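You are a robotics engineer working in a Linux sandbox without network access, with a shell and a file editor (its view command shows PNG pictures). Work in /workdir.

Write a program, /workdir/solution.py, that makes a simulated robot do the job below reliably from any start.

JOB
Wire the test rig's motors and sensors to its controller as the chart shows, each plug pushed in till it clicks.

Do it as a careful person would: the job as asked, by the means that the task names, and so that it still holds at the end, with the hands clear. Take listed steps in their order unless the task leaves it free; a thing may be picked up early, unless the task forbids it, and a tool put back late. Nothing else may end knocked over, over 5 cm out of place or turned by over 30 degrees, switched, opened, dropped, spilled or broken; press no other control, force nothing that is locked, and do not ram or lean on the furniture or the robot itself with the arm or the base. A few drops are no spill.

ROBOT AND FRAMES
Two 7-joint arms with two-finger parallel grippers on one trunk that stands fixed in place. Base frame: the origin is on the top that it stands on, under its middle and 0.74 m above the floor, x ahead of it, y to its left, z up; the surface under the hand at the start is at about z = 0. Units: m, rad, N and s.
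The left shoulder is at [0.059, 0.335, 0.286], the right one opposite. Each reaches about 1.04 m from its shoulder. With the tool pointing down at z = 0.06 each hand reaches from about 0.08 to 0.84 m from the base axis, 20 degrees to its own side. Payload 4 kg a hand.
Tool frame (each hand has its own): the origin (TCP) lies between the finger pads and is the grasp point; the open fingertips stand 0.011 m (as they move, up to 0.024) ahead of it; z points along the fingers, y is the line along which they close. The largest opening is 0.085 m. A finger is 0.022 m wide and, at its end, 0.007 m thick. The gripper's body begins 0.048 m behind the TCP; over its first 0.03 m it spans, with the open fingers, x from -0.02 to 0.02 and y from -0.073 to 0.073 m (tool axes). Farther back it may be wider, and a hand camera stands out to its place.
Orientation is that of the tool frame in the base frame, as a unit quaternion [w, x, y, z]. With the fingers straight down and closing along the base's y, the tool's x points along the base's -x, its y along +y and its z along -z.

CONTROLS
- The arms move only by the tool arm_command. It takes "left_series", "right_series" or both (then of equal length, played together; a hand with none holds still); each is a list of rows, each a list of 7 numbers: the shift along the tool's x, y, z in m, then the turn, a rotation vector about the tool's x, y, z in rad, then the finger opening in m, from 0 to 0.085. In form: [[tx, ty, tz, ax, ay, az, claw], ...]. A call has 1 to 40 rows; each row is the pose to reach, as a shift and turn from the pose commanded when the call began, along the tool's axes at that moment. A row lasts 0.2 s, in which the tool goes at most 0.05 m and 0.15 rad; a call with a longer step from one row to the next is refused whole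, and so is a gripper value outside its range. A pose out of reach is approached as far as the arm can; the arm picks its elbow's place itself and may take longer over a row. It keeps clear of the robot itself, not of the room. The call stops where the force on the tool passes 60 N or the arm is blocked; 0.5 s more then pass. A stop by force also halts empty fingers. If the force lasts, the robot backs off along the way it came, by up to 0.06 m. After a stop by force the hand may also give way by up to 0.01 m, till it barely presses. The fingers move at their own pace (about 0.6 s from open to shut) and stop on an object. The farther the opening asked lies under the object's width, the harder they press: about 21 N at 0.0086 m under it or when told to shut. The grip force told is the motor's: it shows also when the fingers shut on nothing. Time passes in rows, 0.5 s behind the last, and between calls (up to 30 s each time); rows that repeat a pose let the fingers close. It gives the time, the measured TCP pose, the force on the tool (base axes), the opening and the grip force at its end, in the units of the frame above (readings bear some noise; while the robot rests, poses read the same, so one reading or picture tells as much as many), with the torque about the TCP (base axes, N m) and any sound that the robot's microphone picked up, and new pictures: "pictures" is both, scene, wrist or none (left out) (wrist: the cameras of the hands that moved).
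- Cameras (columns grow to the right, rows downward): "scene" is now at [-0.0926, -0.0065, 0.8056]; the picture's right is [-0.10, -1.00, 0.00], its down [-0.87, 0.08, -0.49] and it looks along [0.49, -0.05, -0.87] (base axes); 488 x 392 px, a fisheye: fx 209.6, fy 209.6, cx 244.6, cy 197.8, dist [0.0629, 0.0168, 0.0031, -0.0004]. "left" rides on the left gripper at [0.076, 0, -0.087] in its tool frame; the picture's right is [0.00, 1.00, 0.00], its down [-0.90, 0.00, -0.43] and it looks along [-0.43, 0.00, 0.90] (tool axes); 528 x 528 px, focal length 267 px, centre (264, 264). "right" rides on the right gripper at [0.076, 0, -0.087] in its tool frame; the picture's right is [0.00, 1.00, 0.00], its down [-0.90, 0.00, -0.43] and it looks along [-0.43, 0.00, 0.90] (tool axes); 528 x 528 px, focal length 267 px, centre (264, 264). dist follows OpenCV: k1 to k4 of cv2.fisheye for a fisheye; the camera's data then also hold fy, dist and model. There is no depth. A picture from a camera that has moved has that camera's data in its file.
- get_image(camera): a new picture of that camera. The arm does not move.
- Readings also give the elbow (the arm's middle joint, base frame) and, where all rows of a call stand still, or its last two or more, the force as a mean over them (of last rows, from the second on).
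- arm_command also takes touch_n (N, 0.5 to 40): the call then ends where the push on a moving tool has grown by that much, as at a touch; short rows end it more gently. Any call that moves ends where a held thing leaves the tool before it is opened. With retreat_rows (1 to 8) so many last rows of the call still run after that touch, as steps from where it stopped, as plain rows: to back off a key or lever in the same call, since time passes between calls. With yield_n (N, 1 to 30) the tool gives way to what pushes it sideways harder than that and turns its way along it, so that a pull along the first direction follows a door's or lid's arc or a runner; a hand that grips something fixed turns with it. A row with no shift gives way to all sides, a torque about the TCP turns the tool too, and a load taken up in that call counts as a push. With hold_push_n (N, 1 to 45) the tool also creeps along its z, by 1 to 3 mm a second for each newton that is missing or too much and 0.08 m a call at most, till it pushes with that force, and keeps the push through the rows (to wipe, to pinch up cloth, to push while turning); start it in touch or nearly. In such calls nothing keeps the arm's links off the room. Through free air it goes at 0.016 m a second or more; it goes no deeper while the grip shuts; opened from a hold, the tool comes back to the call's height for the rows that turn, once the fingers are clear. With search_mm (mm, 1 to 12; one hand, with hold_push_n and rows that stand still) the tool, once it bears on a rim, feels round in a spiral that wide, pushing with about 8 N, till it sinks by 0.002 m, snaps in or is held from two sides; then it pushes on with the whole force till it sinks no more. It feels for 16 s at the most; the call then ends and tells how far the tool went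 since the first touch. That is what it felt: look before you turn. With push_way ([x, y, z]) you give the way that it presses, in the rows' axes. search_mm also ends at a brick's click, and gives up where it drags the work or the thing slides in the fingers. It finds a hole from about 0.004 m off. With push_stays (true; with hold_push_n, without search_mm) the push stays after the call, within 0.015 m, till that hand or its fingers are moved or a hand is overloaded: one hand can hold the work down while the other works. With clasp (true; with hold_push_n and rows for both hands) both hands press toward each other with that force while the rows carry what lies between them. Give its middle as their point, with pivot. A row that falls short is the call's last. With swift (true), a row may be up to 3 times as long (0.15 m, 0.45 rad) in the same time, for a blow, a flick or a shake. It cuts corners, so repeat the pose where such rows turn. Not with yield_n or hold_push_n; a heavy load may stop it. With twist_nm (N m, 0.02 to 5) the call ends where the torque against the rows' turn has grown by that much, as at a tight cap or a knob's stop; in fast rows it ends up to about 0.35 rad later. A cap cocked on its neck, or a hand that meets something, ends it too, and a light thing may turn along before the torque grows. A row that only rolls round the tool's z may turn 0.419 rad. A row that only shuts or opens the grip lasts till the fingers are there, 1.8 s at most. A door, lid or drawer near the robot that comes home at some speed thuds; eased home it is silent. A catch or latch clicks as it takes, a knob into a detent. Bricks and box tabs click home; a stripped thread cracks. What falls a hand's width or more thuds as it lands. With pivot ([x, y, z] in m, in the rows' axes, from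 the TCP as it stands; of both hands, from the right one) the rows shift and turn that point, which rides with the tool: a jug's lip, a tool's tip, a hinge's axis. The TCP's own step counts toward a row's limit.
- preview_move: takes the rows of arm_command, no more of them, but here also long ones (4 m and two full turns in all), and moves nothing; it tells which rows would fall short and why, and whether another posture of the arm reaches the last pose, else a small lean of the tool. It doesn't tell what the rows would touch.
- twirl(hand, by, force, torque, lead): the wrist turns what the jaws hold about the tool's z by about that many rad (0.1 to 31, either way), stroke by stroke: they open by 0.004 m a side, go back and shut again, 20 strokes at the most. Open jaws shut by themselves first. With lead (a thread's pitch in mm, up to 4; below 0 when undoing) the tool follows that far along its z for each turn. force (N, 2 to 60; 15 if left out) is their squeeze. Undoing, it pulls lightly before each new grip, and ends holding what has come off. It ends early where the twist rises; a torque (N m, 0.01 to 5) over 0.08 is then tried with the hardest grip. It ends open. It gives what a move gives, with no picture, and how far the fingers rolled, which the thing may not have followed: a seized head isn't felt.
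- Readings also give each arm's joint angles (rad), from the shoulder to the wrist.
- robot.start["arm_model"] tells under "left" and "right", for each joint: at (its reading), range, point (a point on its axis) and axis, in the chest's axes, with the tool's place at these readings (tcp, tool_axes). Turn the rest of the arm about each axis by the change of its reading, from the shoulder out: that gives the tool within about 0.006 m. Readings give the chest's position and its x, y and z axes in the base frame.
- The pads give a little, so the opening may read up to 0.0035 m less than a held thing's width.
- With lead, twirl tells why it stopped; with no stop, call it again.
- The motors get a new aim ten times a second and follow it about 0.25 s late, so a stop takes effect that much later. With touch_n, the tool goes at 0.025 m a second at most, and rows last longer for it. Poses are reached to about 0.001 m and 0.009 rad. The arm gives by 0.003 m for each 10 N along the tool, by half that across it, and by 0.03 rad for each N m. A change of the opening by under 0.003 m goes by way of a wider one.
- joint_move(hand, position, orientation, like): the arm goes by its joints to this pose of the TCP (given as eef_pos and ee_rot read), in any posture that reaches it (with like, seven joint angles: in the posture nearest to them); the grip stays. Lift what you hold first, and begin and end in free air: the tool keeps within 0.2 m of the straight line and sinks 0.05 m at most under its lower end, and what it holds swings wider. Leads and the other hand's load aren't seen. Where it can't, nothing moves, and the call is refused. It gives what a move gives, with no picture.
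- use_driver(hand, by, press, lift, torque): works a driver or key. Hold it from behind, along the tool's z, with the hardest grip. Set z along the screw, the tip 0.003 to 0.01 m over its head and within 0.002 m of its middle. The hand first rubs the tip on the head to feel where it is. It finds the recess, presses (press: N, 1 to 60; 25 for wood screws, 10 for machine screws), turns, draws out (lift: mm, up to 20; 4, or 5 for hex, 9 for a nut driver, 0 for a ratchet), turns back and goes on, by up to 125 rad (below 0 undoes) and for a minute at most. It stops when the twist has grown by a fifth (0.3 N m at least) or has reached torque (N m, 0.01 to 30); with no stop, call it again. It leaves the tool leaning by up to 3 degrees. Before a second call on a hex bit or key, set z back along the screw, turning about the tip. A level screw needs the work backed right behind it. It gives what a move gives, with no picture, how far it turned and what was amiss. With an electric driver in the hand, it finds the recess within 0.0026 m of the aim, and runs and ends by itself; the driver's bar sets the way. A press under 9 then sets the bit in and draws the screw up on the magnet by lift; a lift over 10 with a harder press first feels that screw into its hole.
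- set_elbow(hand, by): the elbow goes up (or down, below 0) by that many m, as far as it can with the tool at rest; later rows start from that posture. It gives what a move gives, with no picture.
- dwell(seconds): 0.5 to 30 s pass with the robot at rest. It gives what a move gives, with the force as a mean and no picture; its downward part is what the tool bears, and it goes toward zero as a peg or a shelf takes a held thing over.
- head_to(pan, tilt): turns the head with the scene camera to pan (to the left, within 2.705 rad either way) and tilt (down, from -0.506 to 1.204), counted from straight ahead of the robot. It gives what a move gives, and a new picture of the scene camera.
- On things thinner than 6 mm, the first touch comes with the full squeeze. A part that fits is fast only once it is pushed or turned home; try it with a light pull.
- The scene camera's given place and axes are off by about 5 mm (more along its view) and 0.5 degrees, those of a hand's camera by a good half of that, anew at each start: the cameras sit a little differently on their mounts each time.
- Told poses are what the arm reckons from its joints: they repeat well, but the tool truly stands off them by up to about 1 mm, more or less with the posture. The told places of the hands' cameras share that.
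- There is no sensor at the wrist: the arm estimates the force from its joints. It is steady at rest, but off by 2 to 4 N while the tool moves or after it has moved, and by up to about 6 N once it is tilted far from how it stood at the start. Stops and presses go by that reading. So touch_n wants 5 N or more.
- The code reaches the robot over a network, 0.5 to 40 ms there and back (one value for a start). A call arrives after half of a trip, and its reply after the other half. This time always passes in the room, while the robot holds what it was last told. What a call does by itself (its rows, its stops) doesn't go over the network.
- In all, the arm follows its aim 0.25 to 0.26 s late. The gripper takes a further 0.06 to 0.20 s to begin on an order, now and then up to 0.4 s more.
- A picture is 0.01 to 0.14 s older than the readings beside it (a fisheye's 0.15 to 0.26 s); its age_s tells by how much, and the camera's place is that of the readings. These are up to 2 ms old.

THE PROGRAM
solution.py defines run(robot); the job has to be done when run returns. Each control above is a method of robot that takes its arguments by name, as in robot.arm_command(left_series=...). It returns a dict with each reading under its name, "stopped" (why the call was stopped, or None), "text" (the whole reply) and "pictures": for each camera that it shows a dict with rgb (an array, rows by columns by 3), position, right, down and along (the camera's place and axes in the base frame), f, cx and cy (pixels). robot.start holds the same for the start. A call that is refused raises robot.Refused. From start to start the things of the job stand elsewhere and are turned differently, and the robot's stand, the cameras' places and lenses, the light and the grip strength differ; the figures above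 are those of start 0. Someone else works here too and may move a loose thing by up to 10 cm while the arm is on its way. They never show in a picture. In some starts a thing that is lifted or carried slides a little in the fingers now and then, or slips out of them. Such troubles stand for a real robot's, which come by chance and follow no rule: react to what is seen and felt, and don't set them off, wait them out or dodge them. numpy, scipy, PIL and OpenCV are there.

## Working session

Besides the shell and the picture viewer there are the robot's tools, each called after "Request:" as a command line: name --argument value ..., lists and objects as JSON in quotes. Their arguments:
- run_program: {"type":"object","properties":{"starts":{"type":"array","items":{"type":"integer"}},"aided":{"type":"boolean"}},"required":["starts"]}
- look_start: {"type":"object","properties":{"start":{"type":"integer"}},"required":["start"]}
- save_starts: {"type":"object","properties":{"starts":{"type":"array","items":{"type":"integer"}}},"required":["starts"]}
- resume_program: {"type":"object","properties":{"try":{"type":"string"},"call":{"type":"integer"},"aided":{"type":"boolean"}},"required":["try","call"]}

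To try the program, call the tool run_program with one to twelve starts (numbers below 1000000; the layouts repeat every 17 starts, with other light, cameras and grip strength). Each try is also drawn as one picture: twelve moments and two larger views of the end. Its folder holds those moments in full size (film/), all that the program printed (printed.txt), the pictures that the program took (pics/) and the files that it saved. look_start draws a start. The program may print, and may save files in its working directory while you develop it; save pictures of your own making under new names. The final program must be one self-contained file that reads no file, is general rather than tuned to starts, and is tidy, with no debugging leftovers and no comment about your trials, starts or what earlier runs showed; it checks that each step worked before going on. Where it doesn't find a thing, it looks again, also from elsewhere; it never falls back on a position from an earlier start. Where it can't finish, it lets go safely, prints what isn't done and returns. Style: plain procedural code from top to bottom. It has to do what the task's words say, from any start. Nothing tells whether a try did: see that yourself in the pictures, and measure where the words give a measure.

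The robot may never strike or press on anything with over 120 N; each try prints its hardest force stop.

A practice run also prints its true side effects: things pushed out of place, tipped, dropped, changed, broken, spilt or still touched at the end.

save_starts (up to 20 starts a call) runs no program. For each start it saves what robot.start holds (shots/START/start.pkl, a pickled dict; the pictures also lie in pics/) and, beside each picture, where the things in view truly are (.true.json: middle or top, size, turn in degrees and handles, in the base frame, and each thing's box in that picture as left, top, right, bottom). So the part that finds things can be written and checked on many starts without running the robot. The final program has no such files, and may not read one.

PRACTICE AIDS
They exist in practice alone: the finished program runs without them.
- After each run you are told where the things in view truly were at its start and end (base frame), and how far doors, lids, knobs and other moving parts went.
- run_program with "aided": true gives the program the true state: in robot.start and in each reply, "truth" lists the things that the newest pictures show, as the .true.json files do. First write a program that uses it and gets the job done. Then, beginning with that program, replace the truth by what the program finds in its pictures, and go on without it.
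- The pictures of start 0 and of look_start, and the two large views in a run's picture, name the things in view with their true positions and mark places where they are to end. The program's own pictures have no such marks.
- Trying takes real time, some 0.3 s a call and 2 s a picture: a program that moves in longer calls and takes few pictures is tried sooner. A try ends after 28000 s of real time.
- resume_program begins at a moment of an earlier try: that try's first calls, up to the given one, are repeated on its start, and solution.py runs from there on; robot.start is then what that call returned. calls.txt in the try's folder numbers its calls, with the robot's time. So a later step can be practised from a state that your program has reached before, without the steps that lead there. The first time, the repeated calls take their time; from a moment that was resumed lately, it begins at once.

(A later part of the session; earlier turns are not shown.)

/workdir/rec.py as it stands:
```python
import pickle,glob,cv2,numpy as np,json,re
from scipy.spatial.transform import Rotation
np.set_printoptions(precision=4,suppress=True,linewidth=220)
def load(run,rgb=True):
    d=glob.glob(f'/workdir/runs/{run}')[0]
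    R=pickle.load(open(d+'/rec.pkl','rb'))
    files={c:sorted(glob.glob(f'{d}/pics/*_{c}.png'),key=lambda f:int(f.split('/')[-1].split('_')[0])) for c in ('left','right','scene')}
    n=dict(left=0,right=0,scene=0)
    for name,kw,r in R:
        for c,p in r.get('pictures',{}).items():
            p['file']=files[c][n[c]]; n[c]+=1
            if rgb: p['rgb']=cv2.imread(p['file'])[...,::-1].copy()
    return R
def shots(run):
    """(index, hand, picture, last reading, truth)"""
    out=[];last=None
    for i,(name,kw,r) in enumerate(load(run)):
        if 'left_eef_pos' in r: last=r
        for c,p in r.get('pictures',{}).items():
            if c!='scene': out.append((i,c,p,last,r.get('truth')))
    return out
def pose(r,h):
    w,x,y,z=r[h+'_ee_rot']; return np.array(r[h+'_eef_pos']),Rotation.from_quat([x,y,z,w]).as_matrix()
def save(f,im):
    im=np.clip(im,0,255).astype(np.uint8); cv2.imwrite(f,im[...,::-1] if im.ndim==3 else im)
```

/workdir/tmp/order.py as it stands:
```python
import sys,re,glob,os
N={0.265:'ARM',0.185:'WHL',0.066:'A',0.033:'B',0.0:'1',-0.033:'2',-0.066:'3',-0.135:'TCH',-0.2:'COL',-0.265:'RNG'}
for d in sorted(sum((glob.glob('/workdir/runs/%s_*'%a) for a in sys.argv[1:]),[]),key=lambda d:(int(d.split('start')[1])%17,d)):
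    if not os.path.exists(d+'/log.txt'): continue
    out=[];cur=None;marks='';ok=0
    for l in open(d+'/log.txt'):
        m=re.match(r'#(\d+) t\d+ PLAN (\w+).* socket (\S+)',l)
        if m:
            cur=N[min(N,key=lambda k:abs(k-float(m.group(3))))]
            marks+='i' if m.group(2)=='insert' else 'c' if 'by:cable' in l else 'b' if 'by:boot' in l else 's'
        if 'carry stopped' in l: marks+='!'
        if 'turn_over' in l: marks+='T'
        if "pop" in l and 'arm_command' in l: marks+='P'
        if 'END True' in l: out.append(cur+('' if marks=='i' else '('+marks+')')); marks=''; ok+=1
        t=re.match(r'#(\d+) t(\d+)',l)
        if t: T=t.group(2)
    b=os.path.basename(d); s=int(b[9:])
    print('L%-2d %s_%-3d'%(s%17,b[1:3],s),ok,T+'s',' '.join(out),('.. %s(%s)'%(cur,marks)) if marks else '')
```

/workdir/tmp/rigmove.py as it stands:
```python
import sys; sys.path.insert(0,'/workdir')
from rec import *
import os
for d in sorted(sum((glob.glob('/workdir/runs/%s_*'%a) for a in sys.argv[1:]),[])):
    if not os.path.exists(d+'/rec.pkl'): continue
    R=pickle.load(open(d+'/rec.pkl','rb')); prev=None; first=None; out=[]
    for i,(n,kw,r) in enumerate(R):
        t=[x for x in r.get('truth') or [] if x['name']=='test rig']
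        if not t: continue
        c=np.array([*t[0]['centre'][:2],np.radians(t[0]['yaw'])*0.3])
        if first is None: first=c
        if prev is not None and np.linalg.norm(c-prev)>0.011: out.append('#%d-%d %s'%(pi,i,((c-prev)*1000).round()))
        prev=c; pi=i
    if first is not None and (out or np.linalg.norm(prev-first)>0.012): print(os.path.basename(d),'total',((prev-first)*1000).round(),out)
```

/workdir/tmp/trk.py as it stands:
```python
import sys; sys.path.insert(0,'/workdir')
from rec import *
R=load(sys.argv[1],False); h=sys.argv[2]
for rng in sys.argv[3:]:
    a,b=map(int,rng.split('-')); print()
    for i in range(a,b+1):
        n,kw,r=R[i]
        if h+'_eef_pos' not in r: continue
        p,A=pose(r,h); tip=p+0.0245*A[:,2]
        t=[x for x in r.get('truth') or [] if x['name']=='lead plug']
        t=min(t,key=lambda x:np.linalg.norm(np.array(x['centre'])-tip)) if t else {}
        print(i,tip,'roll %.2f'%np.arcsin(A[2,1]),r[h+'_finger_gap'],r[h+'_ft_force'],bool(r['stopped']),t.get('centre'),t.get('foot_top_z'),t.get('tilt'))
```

```bash
cd /workdir; python tmp/verify.py 023; python tmp/order.py 023; python tmp/rigmove.py 023; python tmp/pushes.py 23; cat runs/023_*/printed.txt | sort | uniq -c
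```

```text
023_start101 OK  depth -71.1 res -0.6..0.4
023_start102 OK  depth -70.1 res -0.8..0.2
023_start90 OK  depth -70.9 res -0.8..0.9
023_start91 OK  depth -70.5 res -0.4..0.3
023_start92 OK  depth -71.0 res -1.3..0.8
023_start93 OK  depth -71.6 res -1.5..0.7
023_start94 OK  depth -70.9 res -2.9..0.8
023_start95 OK  depth -70.7 res -0.8..0.9
023_start96 OK  depth -71.1 res -0.6..0.5
023_start97 OK  depth -70.6 res -0.5..0.5
023_start98 OK  depth -70.5 res -0.5..0.7
023_start99 OK  depth -70.9 res -1.6..0.6
L0  23_102 10 513s WHL A COL 3 ARM B TCH 2 RNG 1 
L5  23_90  10 695s COL 3(bcci) WHL A(bbi) TCH 2 ARM B(ci) RNG 1 
L6  23_91  10 492s COL 3 WHL A TCH 2 RNG 1 ARM B 
L7  23_92  10 640s COL(s!i) 3 WHL A TCH 2 ARM B RNG(s!cii) 1 
L8  23_93  10 592s WHL A(si) COL 3 TCH 2 RNG 1 ARM B(i!si) 
L9  23_94  10 556s COL 3 WHL A TCH 2(iibci) ARM B RNG 1 
L10 23_95  10 825s COL 3(ccccci) WHL(bi) A(bci) TCH 2(bci) ARM B 1 RNG(bci) 
L11 23_96  10 535s COL 3 WHL A TCH 2 ARM B RNG(i!i) 1 
L12 23_97  10 518s COL 3 WHL A TCH 2 RNG 1 ARM(si) B 
L13 23_98  10 664s COL 3 WHL A TCH 2 RNG 1 ARM B(bbibciii) 
L14 23_99  10 580s COL 3(si) WHL A TCH 2(ciib!i) ARM B RNG 1 
L16 23_101 10 522s COL 3 WHL A TCH 2(ibi) ARM B RNG 1 
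023_start94 total [-13. -25.  21.] ['#185-186 [-14. -25.  21.]']
023 101 #53 g15.5/z4.5 f(0.6,0.02,4.0) G15.5 f(0.6,0.00,3.7) roll0.06 eF12.6 s7.1 p1.3T True
023 102 #54 g16.0/z5.3 f(0.2,0.00,3.9) G15.6 f(-0.2,0.00,3.7) roll0.10 eT8.4 p-0.4T True
023 102 #173 g16.0/z5.7 f(1.0,0.00,3.3) G15.6 f(0.2,0.00,3.8) roll-0.20 eT9.7 p0.8T True
023 90 #30 g15.6/z5.3 f(0.6,0.04,3.6) G15.6 f(0.2,0.00,3.6) roll0.14 eT9.3 p0.5T True
023 90 #127 g15.1/z4.5 f(-0.4,0.02,3.6) G15.1 f(0.0,0.00,3.8) eT7.7 p1.9F s-1.1 True
023 90 #207 g15.1/z5.1 f(1.4,0.04,3.1) G15.1 f(-0.2,-0.02,3.7) eF12.8 s4.1 p0.4T True
023 90 #256 g15.1/z5.2 f(0.0,0.04,3.6) G14.9 f(-0.6,-0.06,3.4) eT10.8 s3.4 p2.5F s-1.9 True
023 90 #320 g15.1/z5.2 f(1.4,0.00,3.3) G15.1 f(-0.4,-0.06,3.4) eF13.8 s6.2 p4.3F s3.3 p-0.1T True
023 91 #56 g15.5/z5.5 f(0.6,0.02,3.7) G15.5 f(0.4,0.00,4.0) roll-0.06 eT8.1 p0.8T True
023 92 #45 g16.1/z6.9 f(0.8,0.00,3.1) G15.6 f(-0.4,0.00,3.0) roll0.26 eT9.4 p0.1T True
023 92 #287 g14.9/z7.6 f(-1.0,0.28,2.9) g15.1/z3.7 f(1.0,0.24,3.1) G15.1 f(0.0,0.00,3.7) felt0.03 eF12.6 s4.9 p3.7F s2.2 p0.9F s-0.2 True
023 92 #330 g15.6/z4.9 f(0.2,0.02,3.5) G15.1 f(0.2,0.00,3.8) eF13.2 s5.4 p-0.2T True
023 93 #140 g15.3/z5.3 f(0.4,0.00,3.5) G14.7 f(0.2,0.02,3.8) eF12.9 s4.8 p2.0F s0.8 True
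023 93 #243 g14.7/z4.3 f(0.4,0.02,3.8) G15.3 f(-0.4,-0.02,4.0) eF10.2 s3.6 p3.3F s0.2 True
023 94 #30 g16.1/z5.6 f(0.0,0.02,3.3) G16.1 f(0.2,0.02,3.8) roll0.14 eT9.0 p0.1T True
023 94 #244 g15.2/z4.7 f(1.2,0.00,3.5) G15.2 f(-0.2,0.00,3.8) eT12.5 s4.8 p-0.2T True
023 94 #268 g16.1/z6.1 f(0.8,0.00,3.1) G16.1 f(0.4,0.02,3.3) roll-0.14 eT9.8 p0.3T True
023 95 #125 g15.6/z4.2 f(1.2,0.04,3.2) G15.6 f(0.2,0.00,3.9) roll0.04 eT9.2 p0.1T True
023 95 #234 g16.1/z5.4 f(0.6,0.02,3.6) G15.6 f(-0.2,0.00,3.5) roll-0.14 eT9.2 p0.5T True
023 95 #308 g15.1/z4.8 f(1.2,0.02,4.1) G14.9 f(-0.6,0.00,4.0) eT11.5 s3.5 p2.5F s0.0 True
023 95 #335 g14.9/z5.0 f(1.4,-0.06,2.9) G15.1 f(0.0,0.08,3.5) eF11.1 s4.2 p3.6F s0.6 p-0.5T True
023 95 #364 g16.1/z5.0 f(1.0,0.02,3.9) G15.6 f(-0.4,0.00,3.8) roll-0.06 eT8.1 p-1.3T True
023 95 #418 g15.1/z7.5 f(1.4,0.02,3.9) G15.1 f(0.0,0.00,4.1) eT8.7 p0.9F s0.6 True
023 96 #28 g15.5/z3.6 f(0.8,0.00,3.8) G15.5 f(0.2,0.00,4.0) roll0.00 eT10.1 p0.0T True
023 96 #55 g16.0/z5.5 f(0.4,0.02,3.8) G15.5 f(-0.6,0.00,3.9) roll-0.04 eT8.2 p-0.3T True
023 97 #53 g16.0/z4.9 f(0.6,0.00,3.6) G15.6 f(-0.6,0.00,3.7) roll-0.08 eT8.7 p-0.2T True
023 98 #31 g16.1/z4.8 f(0.0,0.00,3.5) G16.1 f(0.2,0.00,3.5) roll0.22 eT8.7 p-0.3T True
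Counter({(1, 'True'): 107, (2, 'True'): 6, (3, 'True'): 4, (4, 'True'): 3})
```

```bash
cd /workdir && cat tmp/verify.py; python tmp/lg.py 023_start94 | cut -c1-330; grep -n "heard" runs/023_start94/log.txt | cut -c1-120; awk -F'[# ]' '$2>=176 && $2<=200' runs/023_start94/log.txt | cut -c1-260; python tmp/trk.py 023_start94 left 180-192; python tmp/trk.py 023_start94 right 180-192
```

```text
# verify.py RUNPREFIX: wiring from the truth of the last overview of aided runs
import sys,glob,os; sys.path.insert(0,'/workdir')
from rec import *
N={.265:'ARM',.185:'WHL',.066:'A',.033:'B',0:'1',-.033:'2',-.066:'3',-.135:'TCH',-.2:'COL',-.265:'RNG'}
GOOD={frozenset(p) for p in (('ARM','B'),('WHL','A'),('RNG','1'),('TCH','2'),('COL','3'))}
for pre in sys.argv[1:]:
  for d in sorted(glob.glob(f'/workdir/runs/{pre}_start*')):
    run=os.path.basename(d); R=load(run,False)
    T=[r['truth'] for n,kw,r in R if n=='get_image' and r.get('truth')][-1]
    rig=[t for t in T if t['name']=='test rig'][0]; yaw=np.radians(rig['yaw']+90); leads=[]; depth=[]
    for t in T:
        if t['name']=='black lead': leads.append([])
        if t['name']=='lead plug':
            v=np.array(t['centre'])-rig['centre']; a=v[0]*np.cos(yaw)+v[1]*np.sin(yaw); l=-v[0]*np.sin(yaw)+v[1]*np.cos(yaw)
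            leads[-1].append(N[min(N,key=lambda k:abs(k-l))] if t['centre'][2]>0.03 else 'loose'); depth.append((l,a))
    depth=np.array(depth); res=depth[:,1]-np.polyval(np.polyfit(*depth.T,1),depth[:,0])
    print(run,'OK ' if {frozenset(l) for l in leads}==GOOD else 'BAD '+str(leads),'depth %.1f'%(depth[:,1].mean()*1000),'res %.1f..%.1f'%(res.min()*1000,res.max()*1000))
REFUSED joint_move it found no way there; nothing moved
#30 insert left [.359 -.3] -1.59 p .08 r .22 s -.198 c -.56 T | gap 0.0161 tips 0.0056 | gap 0.0161 | mouth [-4.1 .52] | roll .14 | p.129T | ok
#57 insert right [.364 .145] 1.45 p .08 r . s -.065 c . T | tot [9.2 22.0] 1.23 -. | mouth [4.2 1.57] | p1.62T | ok
#80 insert right [.315 .291] 1.59 p .08 r . s .188 c 1.24 T | p1.19T | ok
#104 insert left [.333 -.17] -1.39 p .08 r . s .07 c . T | tot [22.6 22.6] .88 -. | p-.61T | ok
#129 insert left [.293 -.291] -1.57 p .08 r . s -.132 c 3.0 T | p-.253T | ok
#152 insert right [.297 .192] 1.60 p .08 r . s -.031 c .116 T | tot [22.2 22.2] 1.18 . | cl 1.18
#158 insert right [.303 .194] 1.66 p .08 r . s -.031 c .95 T | tot [26.0 26.0] 1.53 . | cl 1.19
#164 shift right [.302 .193] 1.52 by:boot p .08 r . s -.031 c .88 T [.302 .133] 1.29 | tot [26.3 26.3] 1.23 . | cl .295
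#174 shift right [.273 .046 .002] 1.22 by:cable p . r . s -.031 c 1.37 T [.305 .126] 1.57 | board [5.5 8.4] .026 | tot [26.3 26.3] 1.22 . | gap 0.0033 tips 0.0008
#197 insert right [.311 .123] 1. p .08 r . s -.031 c .116 T | board [12.2 -27.0] -28.6 | tot [25.7 25.7] 1.77 . | p1.74T | ok
#219 insert right [.252 .298] 1.54 p .08 r . s .269 c 4.0 T | p.247T | ok
#244 insert left [.196 -.126] -1.60 p .08 r . s .036 c .4 T | tot [22.8 22.8] .75 . | cl .4 | mouth [-4.1 -1.42] | s4.8 | p-.221T | ok
#268 insert left [.174 -.3] -1.60 p .18 r -.22 s -.265 c 6.2 T | gap 0.0161 tips 0.0061 | gap 0.0161 | no mouth | roll -.14 | p.344T | ok
#297 insert right [.188 .034] 1.65 p .08 r . s .002 c . T | tot [] .54 . | mouth [5.7 -.98] | p1.11T | ok
17:#48 arm_command stopped=None | heard: snap
31:#72 arm_command stopped=None | heard: snap
44:#95 arm_command stopped=None | heard: snap
58:#121 arm_command stopped=None | heard: snap
71:#143 arm_command stopped=None | heard: snap
114:#211 arm_command stopped=None | heard: snap
127:#235 arm_command stopped=None | heard: snap
143:#260 arm_command stopped=None | heard: snap
158:#288 arm_command stopped=None | heard: snap
172:#311 arm_command stopped=None | heard: snap
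#176 t319 close look {at:[0.2688 0.0476 0.002 ] yaw:1.2223 by:cable} 0.0000
#179 t323 gap 0.0033 tips 0.0008
#188 t339 board [ 12.1597 -26.9672] -28.6175
#196 t348 empty 0.2686 False -0.0025 0.0011
#196 t348 empty 0.0361 False -0.0025 -0.0025
#196 t348 empty 0.0361 False -0.0025 0.0006
#196 t348 empty 0.0024 False -0.0025 0.0008
#196 t348 empty -0.0307 False -0.0025 0.0006
#196 t348 empty -0.0307 False -0.0020 0.0028
#196 t348 empty -0.2646 False -0.0020 0.0008
#196 t348 survey 5 of 5
#196 t348 totals [25.7177 25.7177] 1.7693 0.0000
#197 t348 PLAN insert right {at:[0.3106 0.1232 0.0065] yaw:0.9967 sure:1.0000} p 0.0800 r 0.0000 socket -0.0307 cost 0.1161 True None
#199 t355 close look {at:[0.3073 0.1266 0.0065] yaw:0.9967 sure:1.0000} 0.0893

180 [0.5662 0.2407 0.56  ] roll 0.00 0.0851 [1.2, 3.8, -0.1] False [0.386, 0.188, 0.035] [0.028, 0.043] 92
181 [0.5662 0.2408 0.56  ] roll 0.00 0.0851 [1.1, 3.1, 0.3] False [0.386, 0.188, 0.035] [0.028, 0.043] 92
182 [0.5662 0.2407 0.56  ] roll 0.00 0.0851 [1.4, 3.4, 0.6] False [0.386, 0.188, 0.035] [0.028, 0.043] 92
183 [0.5662 0.2407 0.56  ] roll 0.00 0.0851 [1.4, 3.4, 0.6] False [0.386, 0.188, 0.035] [0.028, 0.043] 92
184 [0.5662 0.2407 0.56  ] roll 0.00 0.0851 [1.3, 3.5, 0.6] False [0.386, 0.188, 0.036] [0.028, 0.043] 92
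185 [0.5662 0.2407 0.56  ] roll 0.00 0.0851 [0.8, 3.3, 0.1] False [0.385, 0.187, 0.036] [0.029, 0.043] 91
186 [0.5662 0.2407 0.56  ] roll 0.00 0.0851 [0.3, 3.3, 0.4] False [0.36, 0.157, 0.041] [0.034, 0.048] 88
187 [0.5662 0.2408 0.56  ] roll 0.00 0.0851 [0.8, 3.1, 0.8] False [0.36, 0.157, 0.036] [0.029, 0.043] 91
189 [0.5661 0.2407 0.5601] roll 0.00 0.0851 [0.5, 2.8, 0.2] False [0.36, 0.157, 0.036] [0.029, 0.043] 91
191 [0.5662 0.2407 0.56  ] roll 0.00 0.0851 [0.7, 2.2, 0.5] False [0.36, 0.157, 0.036] [0.029, 0.043] 91
192 [0.5662 0.2407 0.56  ] roll 0.00 0.0851 [0.7, 1.6, 0.7] False [0.36, 0.157, 0.036] [0.029, 0.043] 91

180 [ 0.3051 -0.0175  0.0201] roll 0.01 0.0033 [-0.4, 0.7, 1.3] False [0.39, -0.063, 0.036] [0.029, 0.043] 90
181 [ 0.3052 -0.0167  0.003 ] roll -0.00 0.0033 [-0.6, 0.0, 0.6] False [0.39, -0.063, 0.036] [0.029, 0.043] 90
182 [ 0.3054 -0.0167  0.0027] roll -0.00 0.0112 [0.9, 0.2, -0.2] False [0.39, -0.063, 0.036] [0.029, 0.043] 90
183 [ 0.3054 -0.0174  0.0231] roll -0.01 0.0112 [-0.4, 0.5, 0.8] False [0.39, -0.063, 0.036] [0.029, 0.043] 90
184 [ 0.3054 -0.0169  0.0232] roll -0.01 0.0348 [0.2, 1.8, 0.7] False [0.39, -0.063, 0.036] [0.029, 0.043] 90
185 [ 0.3056 -0.0138  0.094 ] roll -0.01 0.0352 [2.6, 7.6, -0.7] False [0.39, -0.063, 0.036] [0.029, 0.043] 90
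186 [ 0.3052 -0.0168  0.1422] roll 0.00 0.0337 [1.9, 3.2, -11.5] False [0.368, 0.035, 0.044] [0.033, 0.056] 78
187 [ 0.2629 -0.0025  0.3298] roll -0.00 0.0851 [0.3, 0.1, -0.5] False [0.367, 0.037, 0.037] [0.029, 0.044] 88
189 [0.3349 0.1469 0.1066] roll 0.00 0.0851 [0.6, 0.0, 0.9] False [0.36, 0.157, 0.036] [0.029, 0.043] 91
191 [0.3358 0.1469 0.1475] roll 0.01 0.0851 [0.7, 0.4, 0.8] False [0.36, 0.157, 0.036] [0.029, 0.043] 91
192 [ 0.3503 -0.033   0.1077] roll -0.01 0.0851 [0.5, -0.7, 1.3] False [0.38, -0.092, 0.036] [0.029, 0.043] 89
```

```bash
cd /workdir && wc -l src/*.py main.py && cat src/a_motion.py
```

```text
   146 src/a_motion.py
    96 src/b_camera.py
   186 src/c_rig.py
   146 src/d_leads.py
    50 src/dev.py
   299 src/e_plan.py
   695 src/f_skills.py
  1541 main.py
  3159 total
"""Wire a test rig's motors and sensors to its controller as the chart behind it shows."""
import cv2
import numpy as np
from scipy.ndimage import map_coordinates, maximum_filter, median_filter
from scipy.optimize import linear_sum_assignment
from scipy.sparse import csr_matrix
from scipy.sparse.csgraph import dijkstra
from scipy.spatial.transform import Rotation

HANDS = ("left", "right")
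SIDE = {"left": 1.0, "right": -1.0}
OTHER = {"left": "right", "right": "left"}
UP = np.array([0.0, 0.0, 1.0])

# The hand, in m.
OPEN = 0.085
TIP = 0.0245
WRIST = 0.3095
UPPER_ARM = 0.42
CAMERA = np.array([0.076, 0.0, -0.087])
EDGE_BIAS = np.array([0.0011, 0.0, 0.0019])
HAND_OUTLINE = np.array([[sx * x, sy * y, TIP - back] for sx in (-1, 1) for sy in (-1, 0, 1) for x, y, back in (
    (0.011, 0.019, 0.0), (0.011, 0.025, 0.01), (0.011, 0.032, 0.03), (0.018, 0.048, 0.042), (0.018, 0.054, 0.055),
    (0.018, 0.060, 0.07), (0.018, 0.067, 0.085), (0.04, 0.04, 0.10))]
    + [[x, y, -0.075] for x in (0.06, 0.08, 0.10) for y in (-0.03, 0.0, 0.03)])
WRIST_OUTLINE = np.array([[0.045 * np.cos(a), 0.045 * np.sin(a), z] for a in np.arange(8) * np.pi / 4 for z in (-0.15, -0.33)])
RELEASE_GAP = 0.021
POST_RADIUS = 0.055
GRIPS = {"body": {"ahead": -0.004, "z": 0.0038, "opening": 0.023, "holds": (0.011, 0.0162)},
         "boot": {"ahead": -0.026, "z": 0.0035, "opening": 0.014, "holds": (0.002, 0.009)},
         "cable": {"ahead": 0.0, "z": 0.0006, "opening": 0.013, "holds": (0.0005, 0.0045)}}
PITCHES = (0.08, 0.0, 0.18, 0.3, 0.42)
ROLLS = (0.0, 0.1, -0.1, 0.22, -0.22, 0.33, -0.33, 0.42, -0.42)
TIPPING_ROLL = 0.95
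CARRY_Z = 0.07
STAND_OFF = 0.036
DOUBTFUL = 0.003
TOUCH_SLACK = 0.0008

# The rig and its leads, in m.
RIG_LENGTH = 0.62
RIG_HEIGHT = 0.072
BOARD_HEIGHT = 0.025
SOCKET_Z = 0.036
BODY = np.array([0.024, 0.015, 0.013])
NOSE = 0.0125
NOSE_HEIGHT = 0.0072
BOOT = 0.010
BOOT_RADIUS = 0.004
CABLE = 0.403

# Odds against a cable's way: beyond the first it is as good as unseen, beyond the second there is none.
POOR_WAY = 8.0
NO_WAY = 12.0

state = {}


# ---------------------------------------------------------------- moving

def heading(yaw):
    return np.array([np.cos(yaw), np.sin(yaw), 0.0])


def leftward(yaw):
    return heading(yaw + np.pi / 2)


def wrap(angle):
    return (angle + np.pi) % (2 * np.pi) - np.pi


def tool(yaw=0.0, pitch=0.0, roll=0.0):
    """Tool axes: fingers down, camera behind them as seen along yaw, tips swung ahead by pitch."""
    return Rotation.from_euler("ZYX", [yaw, -pitch, roll]).as_matrix() @ np.diag([-1.0, 1.0, -1.0])


def yaw_of(axes):
    return np.arctan2(-axes[1, 0], -axes[0, 0])


def pose(hand):
    w, x, y, z = state["last"][hand + "_ee_rot"]
    return np.array(state["last"][hand + "_eef_pos"], float), Rotation.from_quat([x, y, z, w]).as_matrix()


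def gap(hand):
    return state["last"][hand + "_finger_gap"]


def row(hand, start, position, axes):
    shift = start[1].T @ (position - start[0])
    turn = Rotation.from_matrix(start[1].T @ axes).as_rotvec()
    return [float(v) for v in (*shift, *turn, state["grip"][hand])]


def heard(sound):
    return sound in str(state["last"].get("heard"))


def command(hand, rows, **options):
    """Play rows on one arm, listening for a plug that pops out of its socket."""
    state["last"] = state["robot"].arm_command(**{hand + "_series": rows}, **options)
    state["popped"] = state["popped"] or heard("pop")


def move(hand, waypoints, step=0.04, grip=None, rest=0, **options):
    """Go through (position, axes) waypoints by step m a row. Tell whether nothing stopped the hand."""
    if grip is not None:
        state["grip"][hand] = grip
    path, (p0, r0) = [], pose(hand)
    for p1, r1 in waypoints:
        turn = Rotation.from_matrix(r0.T @ r1).as_rotvec()
        n = int(np.ceil(max(1, np.linalg.norm(p1 - p0) / step, np.linalg.norm(turn) / min(0.13, 5 * step))))
        for t in np.arange(1, n + 1) / n:
            path.append((p0 + t * (p1 - p0), r0 @ Rotation.from_rotvec(t * turn).as_matrix()))
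        p0, r0 = np.asarray(p1, float), r1
    path += path[-1:] * rest
    for first in range(0, len(path), 40):
        start = pose(hand)
        if first and np.linalg.norm(start[0] - path[first - 1][0]) > 0.008:
            return False
        command(hand, [row(hand, start, p, r) for p, r in path[first:first + 40]], **options)
        if state["last"]["stopped"]:
            return False
    return np.linalg.norm(pose(hand)[0] - p0) < 0.008


def settle(hand, position, axes, tolerance=0.0006):
    """Work off what friction in the joints has left of a move."""
    for _ in range(3):
        p, r = pose(hand)
        if np.linalg.norm(position - p) < tolerance and Rotation.from_matrix(r.T @ axes).magnitude() < 0.012:
            return
        move(hand, [(position, axes)], step=0.01)


def set_grip(hand, opening):
    move(hand, [pose(hand)], grip=opening)


def swing(hand, position, axes, like):
    x, y, z, w = Rotation.from_matrix(axes).as_quat()
    state["last"] = state["robot"].joint_move(hand=hand, position=[float(v) for v in position],
                                              orientation=[float(v) for v in (w, x, y, z)], like=like)
```

```bash
cd /workdir && sed -n 1,420p src/f_skills.py
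```

```text
# ---------------------------------------------------------------- handling

def park_pose(hand):
    return np.array([0.55, 0.24 * SIDE[hand], 0.58]), tool(0.0, 0.7)


def rise(hand, z):
    position, axes = pose(hand)
    return [(position + (z - position[2]) * UP, axes)] if position[2] < z else []


def parked(hand):
    """Whether an arm waits in its working posture: elbow ahead of the shoulder, wrist turned over."""
    joints = state["last"][hand + "_joint angles"]
    return (np.linalg.norm(pose(hand)[0] - park_pose(hand)[0]) < 0.02
            and joints[1] > -0.2 and joints[2] < 0.4 and joints[5] < 0)


def take_posture(hand):
    """Swing an arm into the posture in which its hand can turn to either end of a lead, and park it."""
    for elbow in (-0.8, -0.4, -1.2):
        for x, y, z in ((0.45, 0.22, 0.42), (0.38, 0.12, 0.45), (0.50, 0.30, 0.50), (0.42, 0.30, 0.38), (0.52, 0.16, 0.46)):
            try:
                swing(hand, [x, y * SIDE[hand], z], tool(), [0.0, 0.3, elbow, 1.3, -2.9, -1.6, -0.5])
            except state["robot"].Refused:
                continue
            move(hand, [park_pose(hand)], rest=1)
            if parked(hand):
                return
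    move(hand, [park_pose(hand)], rest=1)


def park(hand):
    """Take a hand out of the way. Tell whether it got there."""
    if np.linalg.norm(pose(hand)[0] - park_pose(hand)[0]) > 0.02:
        move(hand, rise(hand, 0.17) + [(np.array([0.36, 0.05 * SIDE[hand], 0.36]), tool(0.0, 0.2)), park_pose(hand)])
        if not parked(hand) and pose(hand)[0][2] > 0.15:
            log("POSTURE", hand, np.array(state["last"][hand + "_joint angles"]))
            take_posture(hand)
    return np.linalg.norm(pose(hand)[0] - park_pose(hand)[0]) < 0.1


def bring(hand, position, axes, grip=None):
    """Take an empty hand to a pose by way of the free air over the table, the other hand out of the way."""
    if not park(OTHER[hand]):
        return False
    path = rise(hand, 0.17) if np.linalg.norm((pose(hand)[0] - position)[:2]) > 0.04 else []
    if path and grip == OPEN:
        move(hand, path)
        path = []
    if position[2] < 0.17 and (path or pose(hand)[0][2] > 0.165):
        path.append((position + (0.17 - position[2]) * UP, axes))
    return move(hand, path + [(position, axes)], grip=grip, rest=1)


def would_reach(hand, poses):
    start = pose(hand)
    try:
        reply = state["robot"].preview_move(**{hand + "_series": [row(hand, start, *each) for each in poses]})
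    except state["robot"].Refused:
        return False
    return "fall short" not in reply["text"]


def hover_pose(thing, pitch, roll):
    position, axes = grasp_pose(thing, pitch, roll)
    return position + 0.065 * UP + (0.008 - GRIPS[grip_of(thing)]["ahead"]) * heading(thing["yaw"]), axes


def choose_plan(scene, tasks):
    """The cheapest plan that the arm can carry out, or None."""
    plans = [plan for task in tasks for plan in options(scene, task)]
    for _ in range(40):
        plan = min(plans, key=lambda each: each["cost"], default=None)
        if plan is None or plan["cost"] == np.inf:
            break
        hand, held, pitch, roll = plan["hand"], plan["held"], plan["pitch"], plan["roll"]
        if plan["action"] == "insert":
            ends = [carrying_pose(seat(plan["socket"], short), pitch) for short in (STAND_OFF, -0.004)]
        elif "spot" in plan:
            ends = [laying_pose(plan, plan["spot"])]
        else:
            cost, plan["spot"] = clear_spot(scene, plan)
            plan["cost"] += 0.4 * cost
            continue
        position, axes = hover_pose(held, pitch, roll)
        park(OTHER[hand])
        if would_reach(hand, [(position + 0.08 * UP, axes), (position, axes), grasp_pose(held, pitch, roll),
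                              (position, axes), (ends[0][0] + 0.04 * UP, ends[0][1])] + ends):
            return plan
        log("no reach", plan["action"], hand, held, pitch, roll, state["robot"].last_text)
        plan["cost"] = np.inf
    return None


def look_closely(hand, thing, pitch, roll):
    """Hover over a plug or a spot of cable and find it anew; None if it has gone or is hemmed in."""
    if not bring(hand, *hover_pose(thing, pitch, roll), GRIPS[grip_of(thing)]["opening"]):
        return None
    patch = table_map(look(hand), beside(thing, -0.03), (0.09, 0.09), 0.0008, BODY[2] / 2, thing["yaw"])
    plugs = find_plugs(patch)
    if grip_of(thing) == "cable":
        along, across = np.linspace(-0.012, 0.012, 9), np.linspace(-0.0012, 0.0012, 3)
        trials = [dict(thing, at=beside(thing, 0.0, left), yaw=thing["yaw"] + turn)
                  for left in np.arange(-0.006, 0.0061, 0.0005) for turn in np.arange(-0.3, 0.31, 0.06)]
        darkness = [read_map(patch, 1 - patch["light"], beside(trial, *np.meshgrid(along, across))).mean() for trial in trials]
        found = trials[int(np.argmax(darkness))] if max(darkness) > 0.35 else None
    else:
        found = min((dict(thing, **plug) for plug in plugs if np.linalg.norm(plug["at"] - thing["at"]) < 0.014
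                     and abs(wrap(plug["yaw"] - thing["yaw"])) < 0.35),
                    key=lambda plug: np.linalg.norm(plug["at"] - thing["at"]), default=None)
    log("close look", found, None if found is None else crowding(patch, plugs, found))
    if found is None or (crowding(patch, plugs, found) >= 1 and state["stuck"] < 4):
        return None
    return found


def let_go(hand, opening):
    """Open the fingers and lift them clear, so wide that no plug hangs on. A hand that doesn't open is used no more."""
    set_grip(hand, opening)
    position, axes = pose(hand)
    move(hand, [(position + 0.02 * UP, axes)], step=0.01)
    set_grip(hand, max(opening, 0.034))
    move(hand, rise(hand, 0.12), step=0.03)
    if gap(hand) < state["grip"][hand] - 0.012 and hand in state["hands"]:
        log("JAMMED", hand)
        state["hands"].remove(hand)


def close_on(hand, position, axes):
    """Come down on a grasp pose and shut the fingers. Tell whether the hand got there."""
    move(hand, [(position + 0.05 * UP, axes), (position + 0.018 * UP, axes)], step=0.015)
    settle(hand, position + 0.018 * UP, axes, 0.0008)
    if not move(hand, [(position, axes)], step=0.005, touch_n=9) and pose(hand)[0][2] > position[2] + 0.002:
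        move(hand, rise(hand, 0.12), step=0.02)
        return False
    set_grip(hand, 0.0)
    return True


def resting_height(droop):
    """Height of a plug's middle when it lies on the table with its nose down by this angle."""
    return np.maximum(BODY[2] / 2 * np.cos(droop) + BODY[0] / 2 * abs(np.sin(droop)),
                      NOSE_HEIGHT / 2 * np.cos(droop) + (BODY[0] / 2 + NOSE) * np.sin(droop))


def edge_score(view, middle, nose, top):
    """How well the edges of a plug between the fingers match the picture, for each of some trial holds."""
    image, score = np.log(view["rgb"] + 10), 0.0
    front, high = BODY[0] / 2 - 0.0003, BODY[2] / 2 - 0.0003
    for ahead, up, inner, outer in ((BODY[0] / 2 + NOSE, NOSE_HEIGHT / 2, 0.0005, 0.004), (front, high, 0.0005, 0.005),
                                    (-front, high, 0.0005, 0.005), (-front, -high, 0.005, 0.006),
                                    (-BODY[0] / 2, BOOT_RADIUS, 0.0, 0.001)):
        across = np.outer([-1, 1], np.linspace(inner, outer, 5)).reshape(-1, 1) * np.cross(top, nose)[:, None]
        points = view["tcp"] + ((middle + ahead * nose + up * top)[:, None] + across) @ view["tool"].T
        columns, rows = np.moveaxis(project(view, points).astype(np.float32), -1, 0)
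        step = (cv2.remap(image, columns, rows + 1.2, cv2.INTER_LINEAR)
                - cv2.remap(image, columns, rows - 1.2, cv2.INTER_LINEAR)).mean(1)
        if up == BOOT_RADIUS:
            weight, edge = 2.0, np.clip(step.mean(1), 0, None)
        else:
            weight, edge = 1.0, np.linalg.norm(step, axis=1) / np.sqrt(3) + 2 * np.ptp(step, axis=1)
        score = score + weight * edge / (edge + 0.25)
    return score


def fit_hold(view, hold, on_table):
    """Correct how a plug sits in the hand, along it and in its droop, by its edges as seen between the fingers."""
    along, droop = (each.reshape(-1, 1) for each in np.meshgrid(np.arange(-45, 46) * 0.0002, np.arange(-14, 28) * 0.02))
    nose = np.cos(droop) * hold["nose"] - np.sin(droop) * hold["top"]
    top = np.cos(droop) * hold["top"] + np.sin(droop) * hold["nose"]
    raised = (resting_height(droop) - BODY[2] / 2) * on_table
    middle = hold["middle"] + along * hold["nose"] + raised * (hold["top"] - 1.3 * hold["nose"])
    score = edge_score(view, middle, nose, top) - (1.5 if on_table else 3.0) * abs(droop[:, 0]) - 40 * abs(along[:, 0])
    best = score.argmax()
    log("hold fit", along[best, 0] * 1000, droop[best, 0], score[best])
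    return {"middle": middle[best], "nose": nose[best], "top": top[best],
            "corrected": abs(along[best, 0]) + 0.02 * abs(droop[best, 0])}


def fit_roll(view, hold):
    """Correct a hold for a plug that sits rolled between the fingertips, as far as the hand can lean at a socket."""
    along, roll = (each.reshape(-1, 1) for each in np.meshgrid(np.arange(-6, 7) * 0.0002, np.arange(-20, 21) * 0.02))
    side = np.cross(hold["top"], hold["nose"])
    middle = hold["middle"] + along * hold["nose"] - 0.0035 * np.sin(roll) * side
    score = edge_score(view, middle, hold["nose"], np.cos(roll) * hold["top"] + np.sin(roll) * side)
    best = roll[np.argmax(score - 0.3 * abs(roll[:, 0])), 0]
    lean = np.clip(best, -0.16, 0.16)
    log("roll", best)
    return dict(hold, middle=hold["middle"] - 0.0035 * np.sin(best) * side, top=np.cos(lean) * hold["top"] + np.sin(lean) * side)


def hold_of(hand, plug, on_table=True):
    """How a plug that has just been gripped sits in the hand, in the tool's axes."""
    position, axes = pose(hand)
    nose, top = axes.T @ heading(plug["yaw"]) * [1, 0, 1], axes.T @ UP * [1, 0, 1]
    nose, top = nose / np.linalg.norm(nose), top / np.linalg.norm(top)
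    middle = axes.T @ (plug["at"] - position) * [1, 0, 1]
    height = plug["at"][2] + 0.002 * abs(axes[2, 1])
    middle = middle + top * (height - (position + axes @ middle)[2]) / (axes @ top)[2]
    return fit_hold(look(hand), {"middle": middle, "nose": nose, "top": top}, on_table)


def holding_pose(hold, plug):
    """The hand's pose that brings the held plug to this place."""
    in_hand = np.array([hold["nose"], np.cross(hold["top"], hold["nose"]), hold["top"]])
    axes = Rotation.from_euler("Z", plug["yaw"]).as_matrix() @ in_hand
    return plug["at"] - axes @ hold["middle"], axes


def lift_path(hand, thing, z):
    """Up from the table and back along the cable; from beside the rig, first out in front of it."""
    position, axes = pose(hand)
    ahead = rig_coordinates(thing["at"])[0]
    out = max(0.0, ahead + 0.075) * -heading(state["rig"]["yaw"])
    back = -heading(thing["yaw"]) * (0.015 if grip_of(thing) == "body" else 0.03)
    path = [(position + 0.012 * UP if grip_of(thing) == "body" else position + 0.004 * UP + back, axes)]
    if ahead > -0.025:
        path.append((position + 0.018 * UP + out, axes))
    return path + [(position + out + back + (z - thing["at"][2]) * UP, axes)]


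def carry(hand, path):
    """Carry a lead along a path. If it snags, give it slack again. Tell whether it arrived, still held."""
    start, width = pose(hand)[0], gap(hand)
    if move(hand, path, step=0.012, touch_n=10) and gap(hand) > 0.6 * width:
        return True
    position, axes = pose(hand)
    back = (start - position) * [1, 1, 0]
    log("carry stopped", position, gap(hand), np.array(state["last"][hand + "_ft_force"]))
    move(hand, [(position + back * min(1.0, 0.03 / (np.linalg.norm(back) + 1e-6)), axes)], step=0.01, touch_n=10)
    return False


def put_down(hand, position, axes, opening):
    """Lower what the hand holds to a pose on the table, and let go."""
    move(hand, [(position + 0.02 * UP, axes), (position + 0.0015 * UP, axes)], step=0.005, touch_n=9)
    let_go(hand, opening)


def put_back(hand, taken):
    """Return a held plug to where it was taken, or as far toward there as its lead allows."""
    position, axes = pose(hand)
    outward = -heading(state["rig"]["yaw"])
    if gap(hand) > 0.0015:
        away = position + np.clip(rig_coordinates(position)[0] + 0.065, 0.0, 0.05) * outward
        above = taken[0] + np.clip(rig_coordinates(taken[0])[0] + 0.075, 0.0, 0.05) * outward + 0.05 * UP
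        if position[2] > taken[0][2] + 0.02:
            move(hand, [(away, axes)], step=0.005, touch_n=14)
            carry(hand, rise(hand, CARRY_Z + 0.02) + [(above, taken[1])])
        position, axes = pose(hand)
        put_down(hand, position * [1, 1, 0] + taken[0][2] * UP, axes, GRIPS["body"]["opening"])
    else:
        let_go(hand, GRIPS["body"]["opening"])


def holds_plug(hand):
    return gap(hand) > GRIPS["body"]["holds"][0]


def on_its_side(hand):
    return gap(hand) < (BODY[1] + BODY[2]) / 2


def tip_over(hand, position, axes):
    """Lower a plug that leans past its balance, and draw the fingers out from under its boot."""
    move(hand, [(position + 0.012 * UP, axes), (position, axes)], step=0.004, touch_n=9)
    set_grip(hand, gap(hand) + 0.004)
    move(hand, [(pose(hand)[0] - 0.022 * axes[:, 2] * [1, 1, 0.2], axes)], step=0.006)
    let_go(hand, state["grip"][hand])


def shift(plan):
    """Lay the held plug on a clear spot; if its lead snags on the way, lay it down there."""
    hand, held = plan["hand"], plan["held"]
    position, axes = laying_pose(plan, plan["spot"])
    z, table_z = 0.02 if grip_of(held) == "cable" else 0.03, pose(hand)[0][2]
    arrived = carry(hand, lift_path(hand, held, z) + [(position + z * UP, axes)])
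    if arrived:
        plan["plug"].update(plan["spot"])
    else:
        position = pose(hand)[0] * [1, 1, 0] + table_z * UP
        axes = tool(yaw_of(pose(hand)[1]), plan["pitch"], plan["roll"])
    if arrived and "tipping" in plan:
        tip_over(hand, position, axes)
    else:
        put_down(hand, position, axes, GRIPS[grip_of(held)]["opening"])
    return arrived


def socket_ahead(view, socket):
    """The middle of the socket that shows between the fingers, or None."""
    colours, _, points = face_patch(view, socket["left"], 0.024, SOCKET_Z - 0.022, SOCKET_Z + 0.022)
    contrast, solid = socket_response(colours)
    offset = points - rig_point(0, socket["left"], SOCKET_Z)
    near = (abs(offset @ leftward(state["rig"]["yaw"])) < 0.009) & (abs(offset[..., 2]) < 0.009)
    best = np.unravel_index(np.argmax(np.where(near, contrast + solid, -9)), contrast.shape)
    return at_height(view, points[best], SOCKET_Z) if solid[best] > 0.0 else None


def short_of(hand, hold, socket):
    """How far the held plug still has to go to its seat."""
    return (holding_pose(hold, seat(socket))[0] - pose(hand)[0]) @ heading(state["rig"]["yaw"])


def press(hand, hold, socket, beyond):
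    """A short press past the seat and back to it, too brief to shove the rig. Tell whether the latch clicked."""
    position, axes = pose(hand)
    way, short = heading(state["rig"]["yaw"]), short_of(hand, hold, socket)
    steps = (short + beyond, short + beyond, short - 0.002)
    command(hand, [row(hand, (position, axes), position + step * way, axes) for step in steps])
    log("press", beyond, short * 1000, short_of(hand, hold, socket) * 1000, heard("snap"))
    return heard("snap")


def press_home(hand, hold, socket, entered):
    """Press the held plug till it clicks, feeling for the socket's middle where it doesn't slide in freely."""
    for beyond in (0.006, 0.009, 0.012):
        if holds_plug(hand) and not heard("snap") and (not entered or short_of(hand, hold, socket) > NOSE - 0.002):
            command(hand, [row(hand, pose(hand), *pose(hand))] * 3, hold_push_n=8, search_mm=4,
                    push_way=[float(v) for v in hold["nose"]])
            log("search", short_of(hand, hold, socket) * 1000)
        if heard("snap"):
            return True
        if short_of(hand, hold, socket) > NOSE - 0.002 or not holds_plug(hand):
            return False
        if press(hand, hold, socket, beyond):
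            return True
        entered = False
    return False


def push_in(hand, hold, socket):
    """Enter the held plug gently and press it home."""
    before = holding_pose(hold, seat(socket, NOSE + 0.005))
    move(hand, [before], step=0.005)
    settle(hand, *before)
    entered = move(hand, [holding_pose(hold, seat(socket, 0.0065))], step=0.002, touch_n=8)
    log("entry", entered, short_of(hand, hold, socket) * 1000, np.array(state["last"][hand + "_ft_force"]))
    return press_home(hand, hold, socket, entered)


def fit_to_insert(hand, hold, socket):
    """Whether the plug, held like this, can be seated before the fingers meet the rig."""
    position, axes = holding_pose(hold, seat(socket))
    fingers = position + np.array([[-0.011, 0.0, TIP], [-0.011, 0.0, -0.015]]) @ axes.T
    return (not on_its_side(hand) and rig_coordinates(fingers)[0].max() < -0.001
            and would_reach(hand, [holding_pose(hold, seat(socket, short)) for short in (STAND_OFF, -0.004)]))


def touch_face(hand):
    """From before a socket, touch the rig's face above it with the held plug and come back. Give the pose at the touch."""
    position, axes = pose(hand)
    near, far = (position + 0.012 * UP + ahead * heading(state["rig"]["yaw"]) for ahead in (0.01, 0.045))
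    move(hand, [(near, axes)], step=0.005)
    move(hand, [(far, axes)], step=0.001, touch_n=6)
    touched = pose(hand)
    log("touch", bool(state["last"]["stopped"]), np.array(state["last"][hand + "_ft_force"]))
    move(hand, [(near, axes), (position, axes)], step=0.008, rest=1)
    return touched


def felt_hold(hand, hold, touched):
    """A picture tells which way the plug's nose lies, and a touch how far. Give the hold that fits both, or None."""
    tip = hold["middle"] + (BODY[0] / 2 + NOSE) * hold["nose"]
    sight = tip - state["mount"][hand]
    farther = -rig_coordinates(touched[0] + touched[1] @ tip)[0] - TOUCH_SLACK
    log("felt", farther * 1000)
    if not -0.009 < farther < 0.007:
        return None
    return dict(hold, middle=hold["middle"] + sight * farther / (sight @ hold["nose"]) * (abs(farther) > 0.0013))


def aim(hand, hold, socket, by_touch):
    """With the held plug before its socket, find both anew. Give the plug's hold, or None if it can't go in."""
    touched = by_touch and touch_face(hand)
    position, axes = pose(hand)
    for back in (0.0, 0.012):
        move(hand, [(position - back * heading(state["rig"]["yaw"]) + 0.5 * back * UP, axes)], step=0.01)
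        view = look(hand)
        mouth = socket_ahead(view, socket)
        log("mouth", None if mouth is None else (np.array(rig_coordinates(mouth))[:2] - [0, socket["left"]]) * 1000)
        if mouth is not None:
            break
    if mouth is None or on_its_side(hand):
        return None
    track_rig(socket, mouth)
    now = fit_hold(view, hold, False)
    if now["corrected"] > DOUBTFUL and not by_touch:
        return aim(hand, hold, socket, True)
    hold = now if now["corrected"] > 0.002 else hold
    if gap(hand) > BODY[1] + 0.0004:
        leaning = fit_roll(view, hold)
        hold = leaning if fit_to_insert(hand, leaning, socket) else hold
    return felt_hold(hand, hold, touched) if touched else hold


def insert(plan, hold):
    """Carry the held plug to its socket and push it in till it clicks. If it doesn't, aim anew; last of all, grip it anew."""
    hand, socket, taken = plan["hand"], plan["socket"], pose(plan["hand"])
    position, axes = holding_pose(hold, seat(socket, STAND_OFF))
    if not (carry(hand, lift_path(hand, plan["held"], CARRY_Z))
            and carry(hand, [(position + (CARRY_Z - SOCKET_Z) * UP, axes), (position, axes)])):
        put_back(hand, taken)
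        return False
    log("gap", gap(hand))
    aimed = aim(hand, hold, socket, hold["corrected"] > DOUBTFUL)
    clicked = aimed and push_in(hand, aimed, socket)
    if not clicked and holds_plug(hand):
        log("second push")
        drawn_out = move(hand, [holding_pose(hold, seat(socket, STAND_OFF))], step=0.005, touch_n=14)
        aimed = drawn_out and holds_plug(hand) and aim(hand, hold, socket, True)
        clicked = aimed and push_in(hand, aimed, socket)
    log("END", bool(clicked))
    if holds_plug(hand) and not (clicked or aimed and short_of(hand, aimed, socket) < 0.005):
        put_back(hand, taken)
        return False
    let_go(hand, RELEASE_GAP)
```

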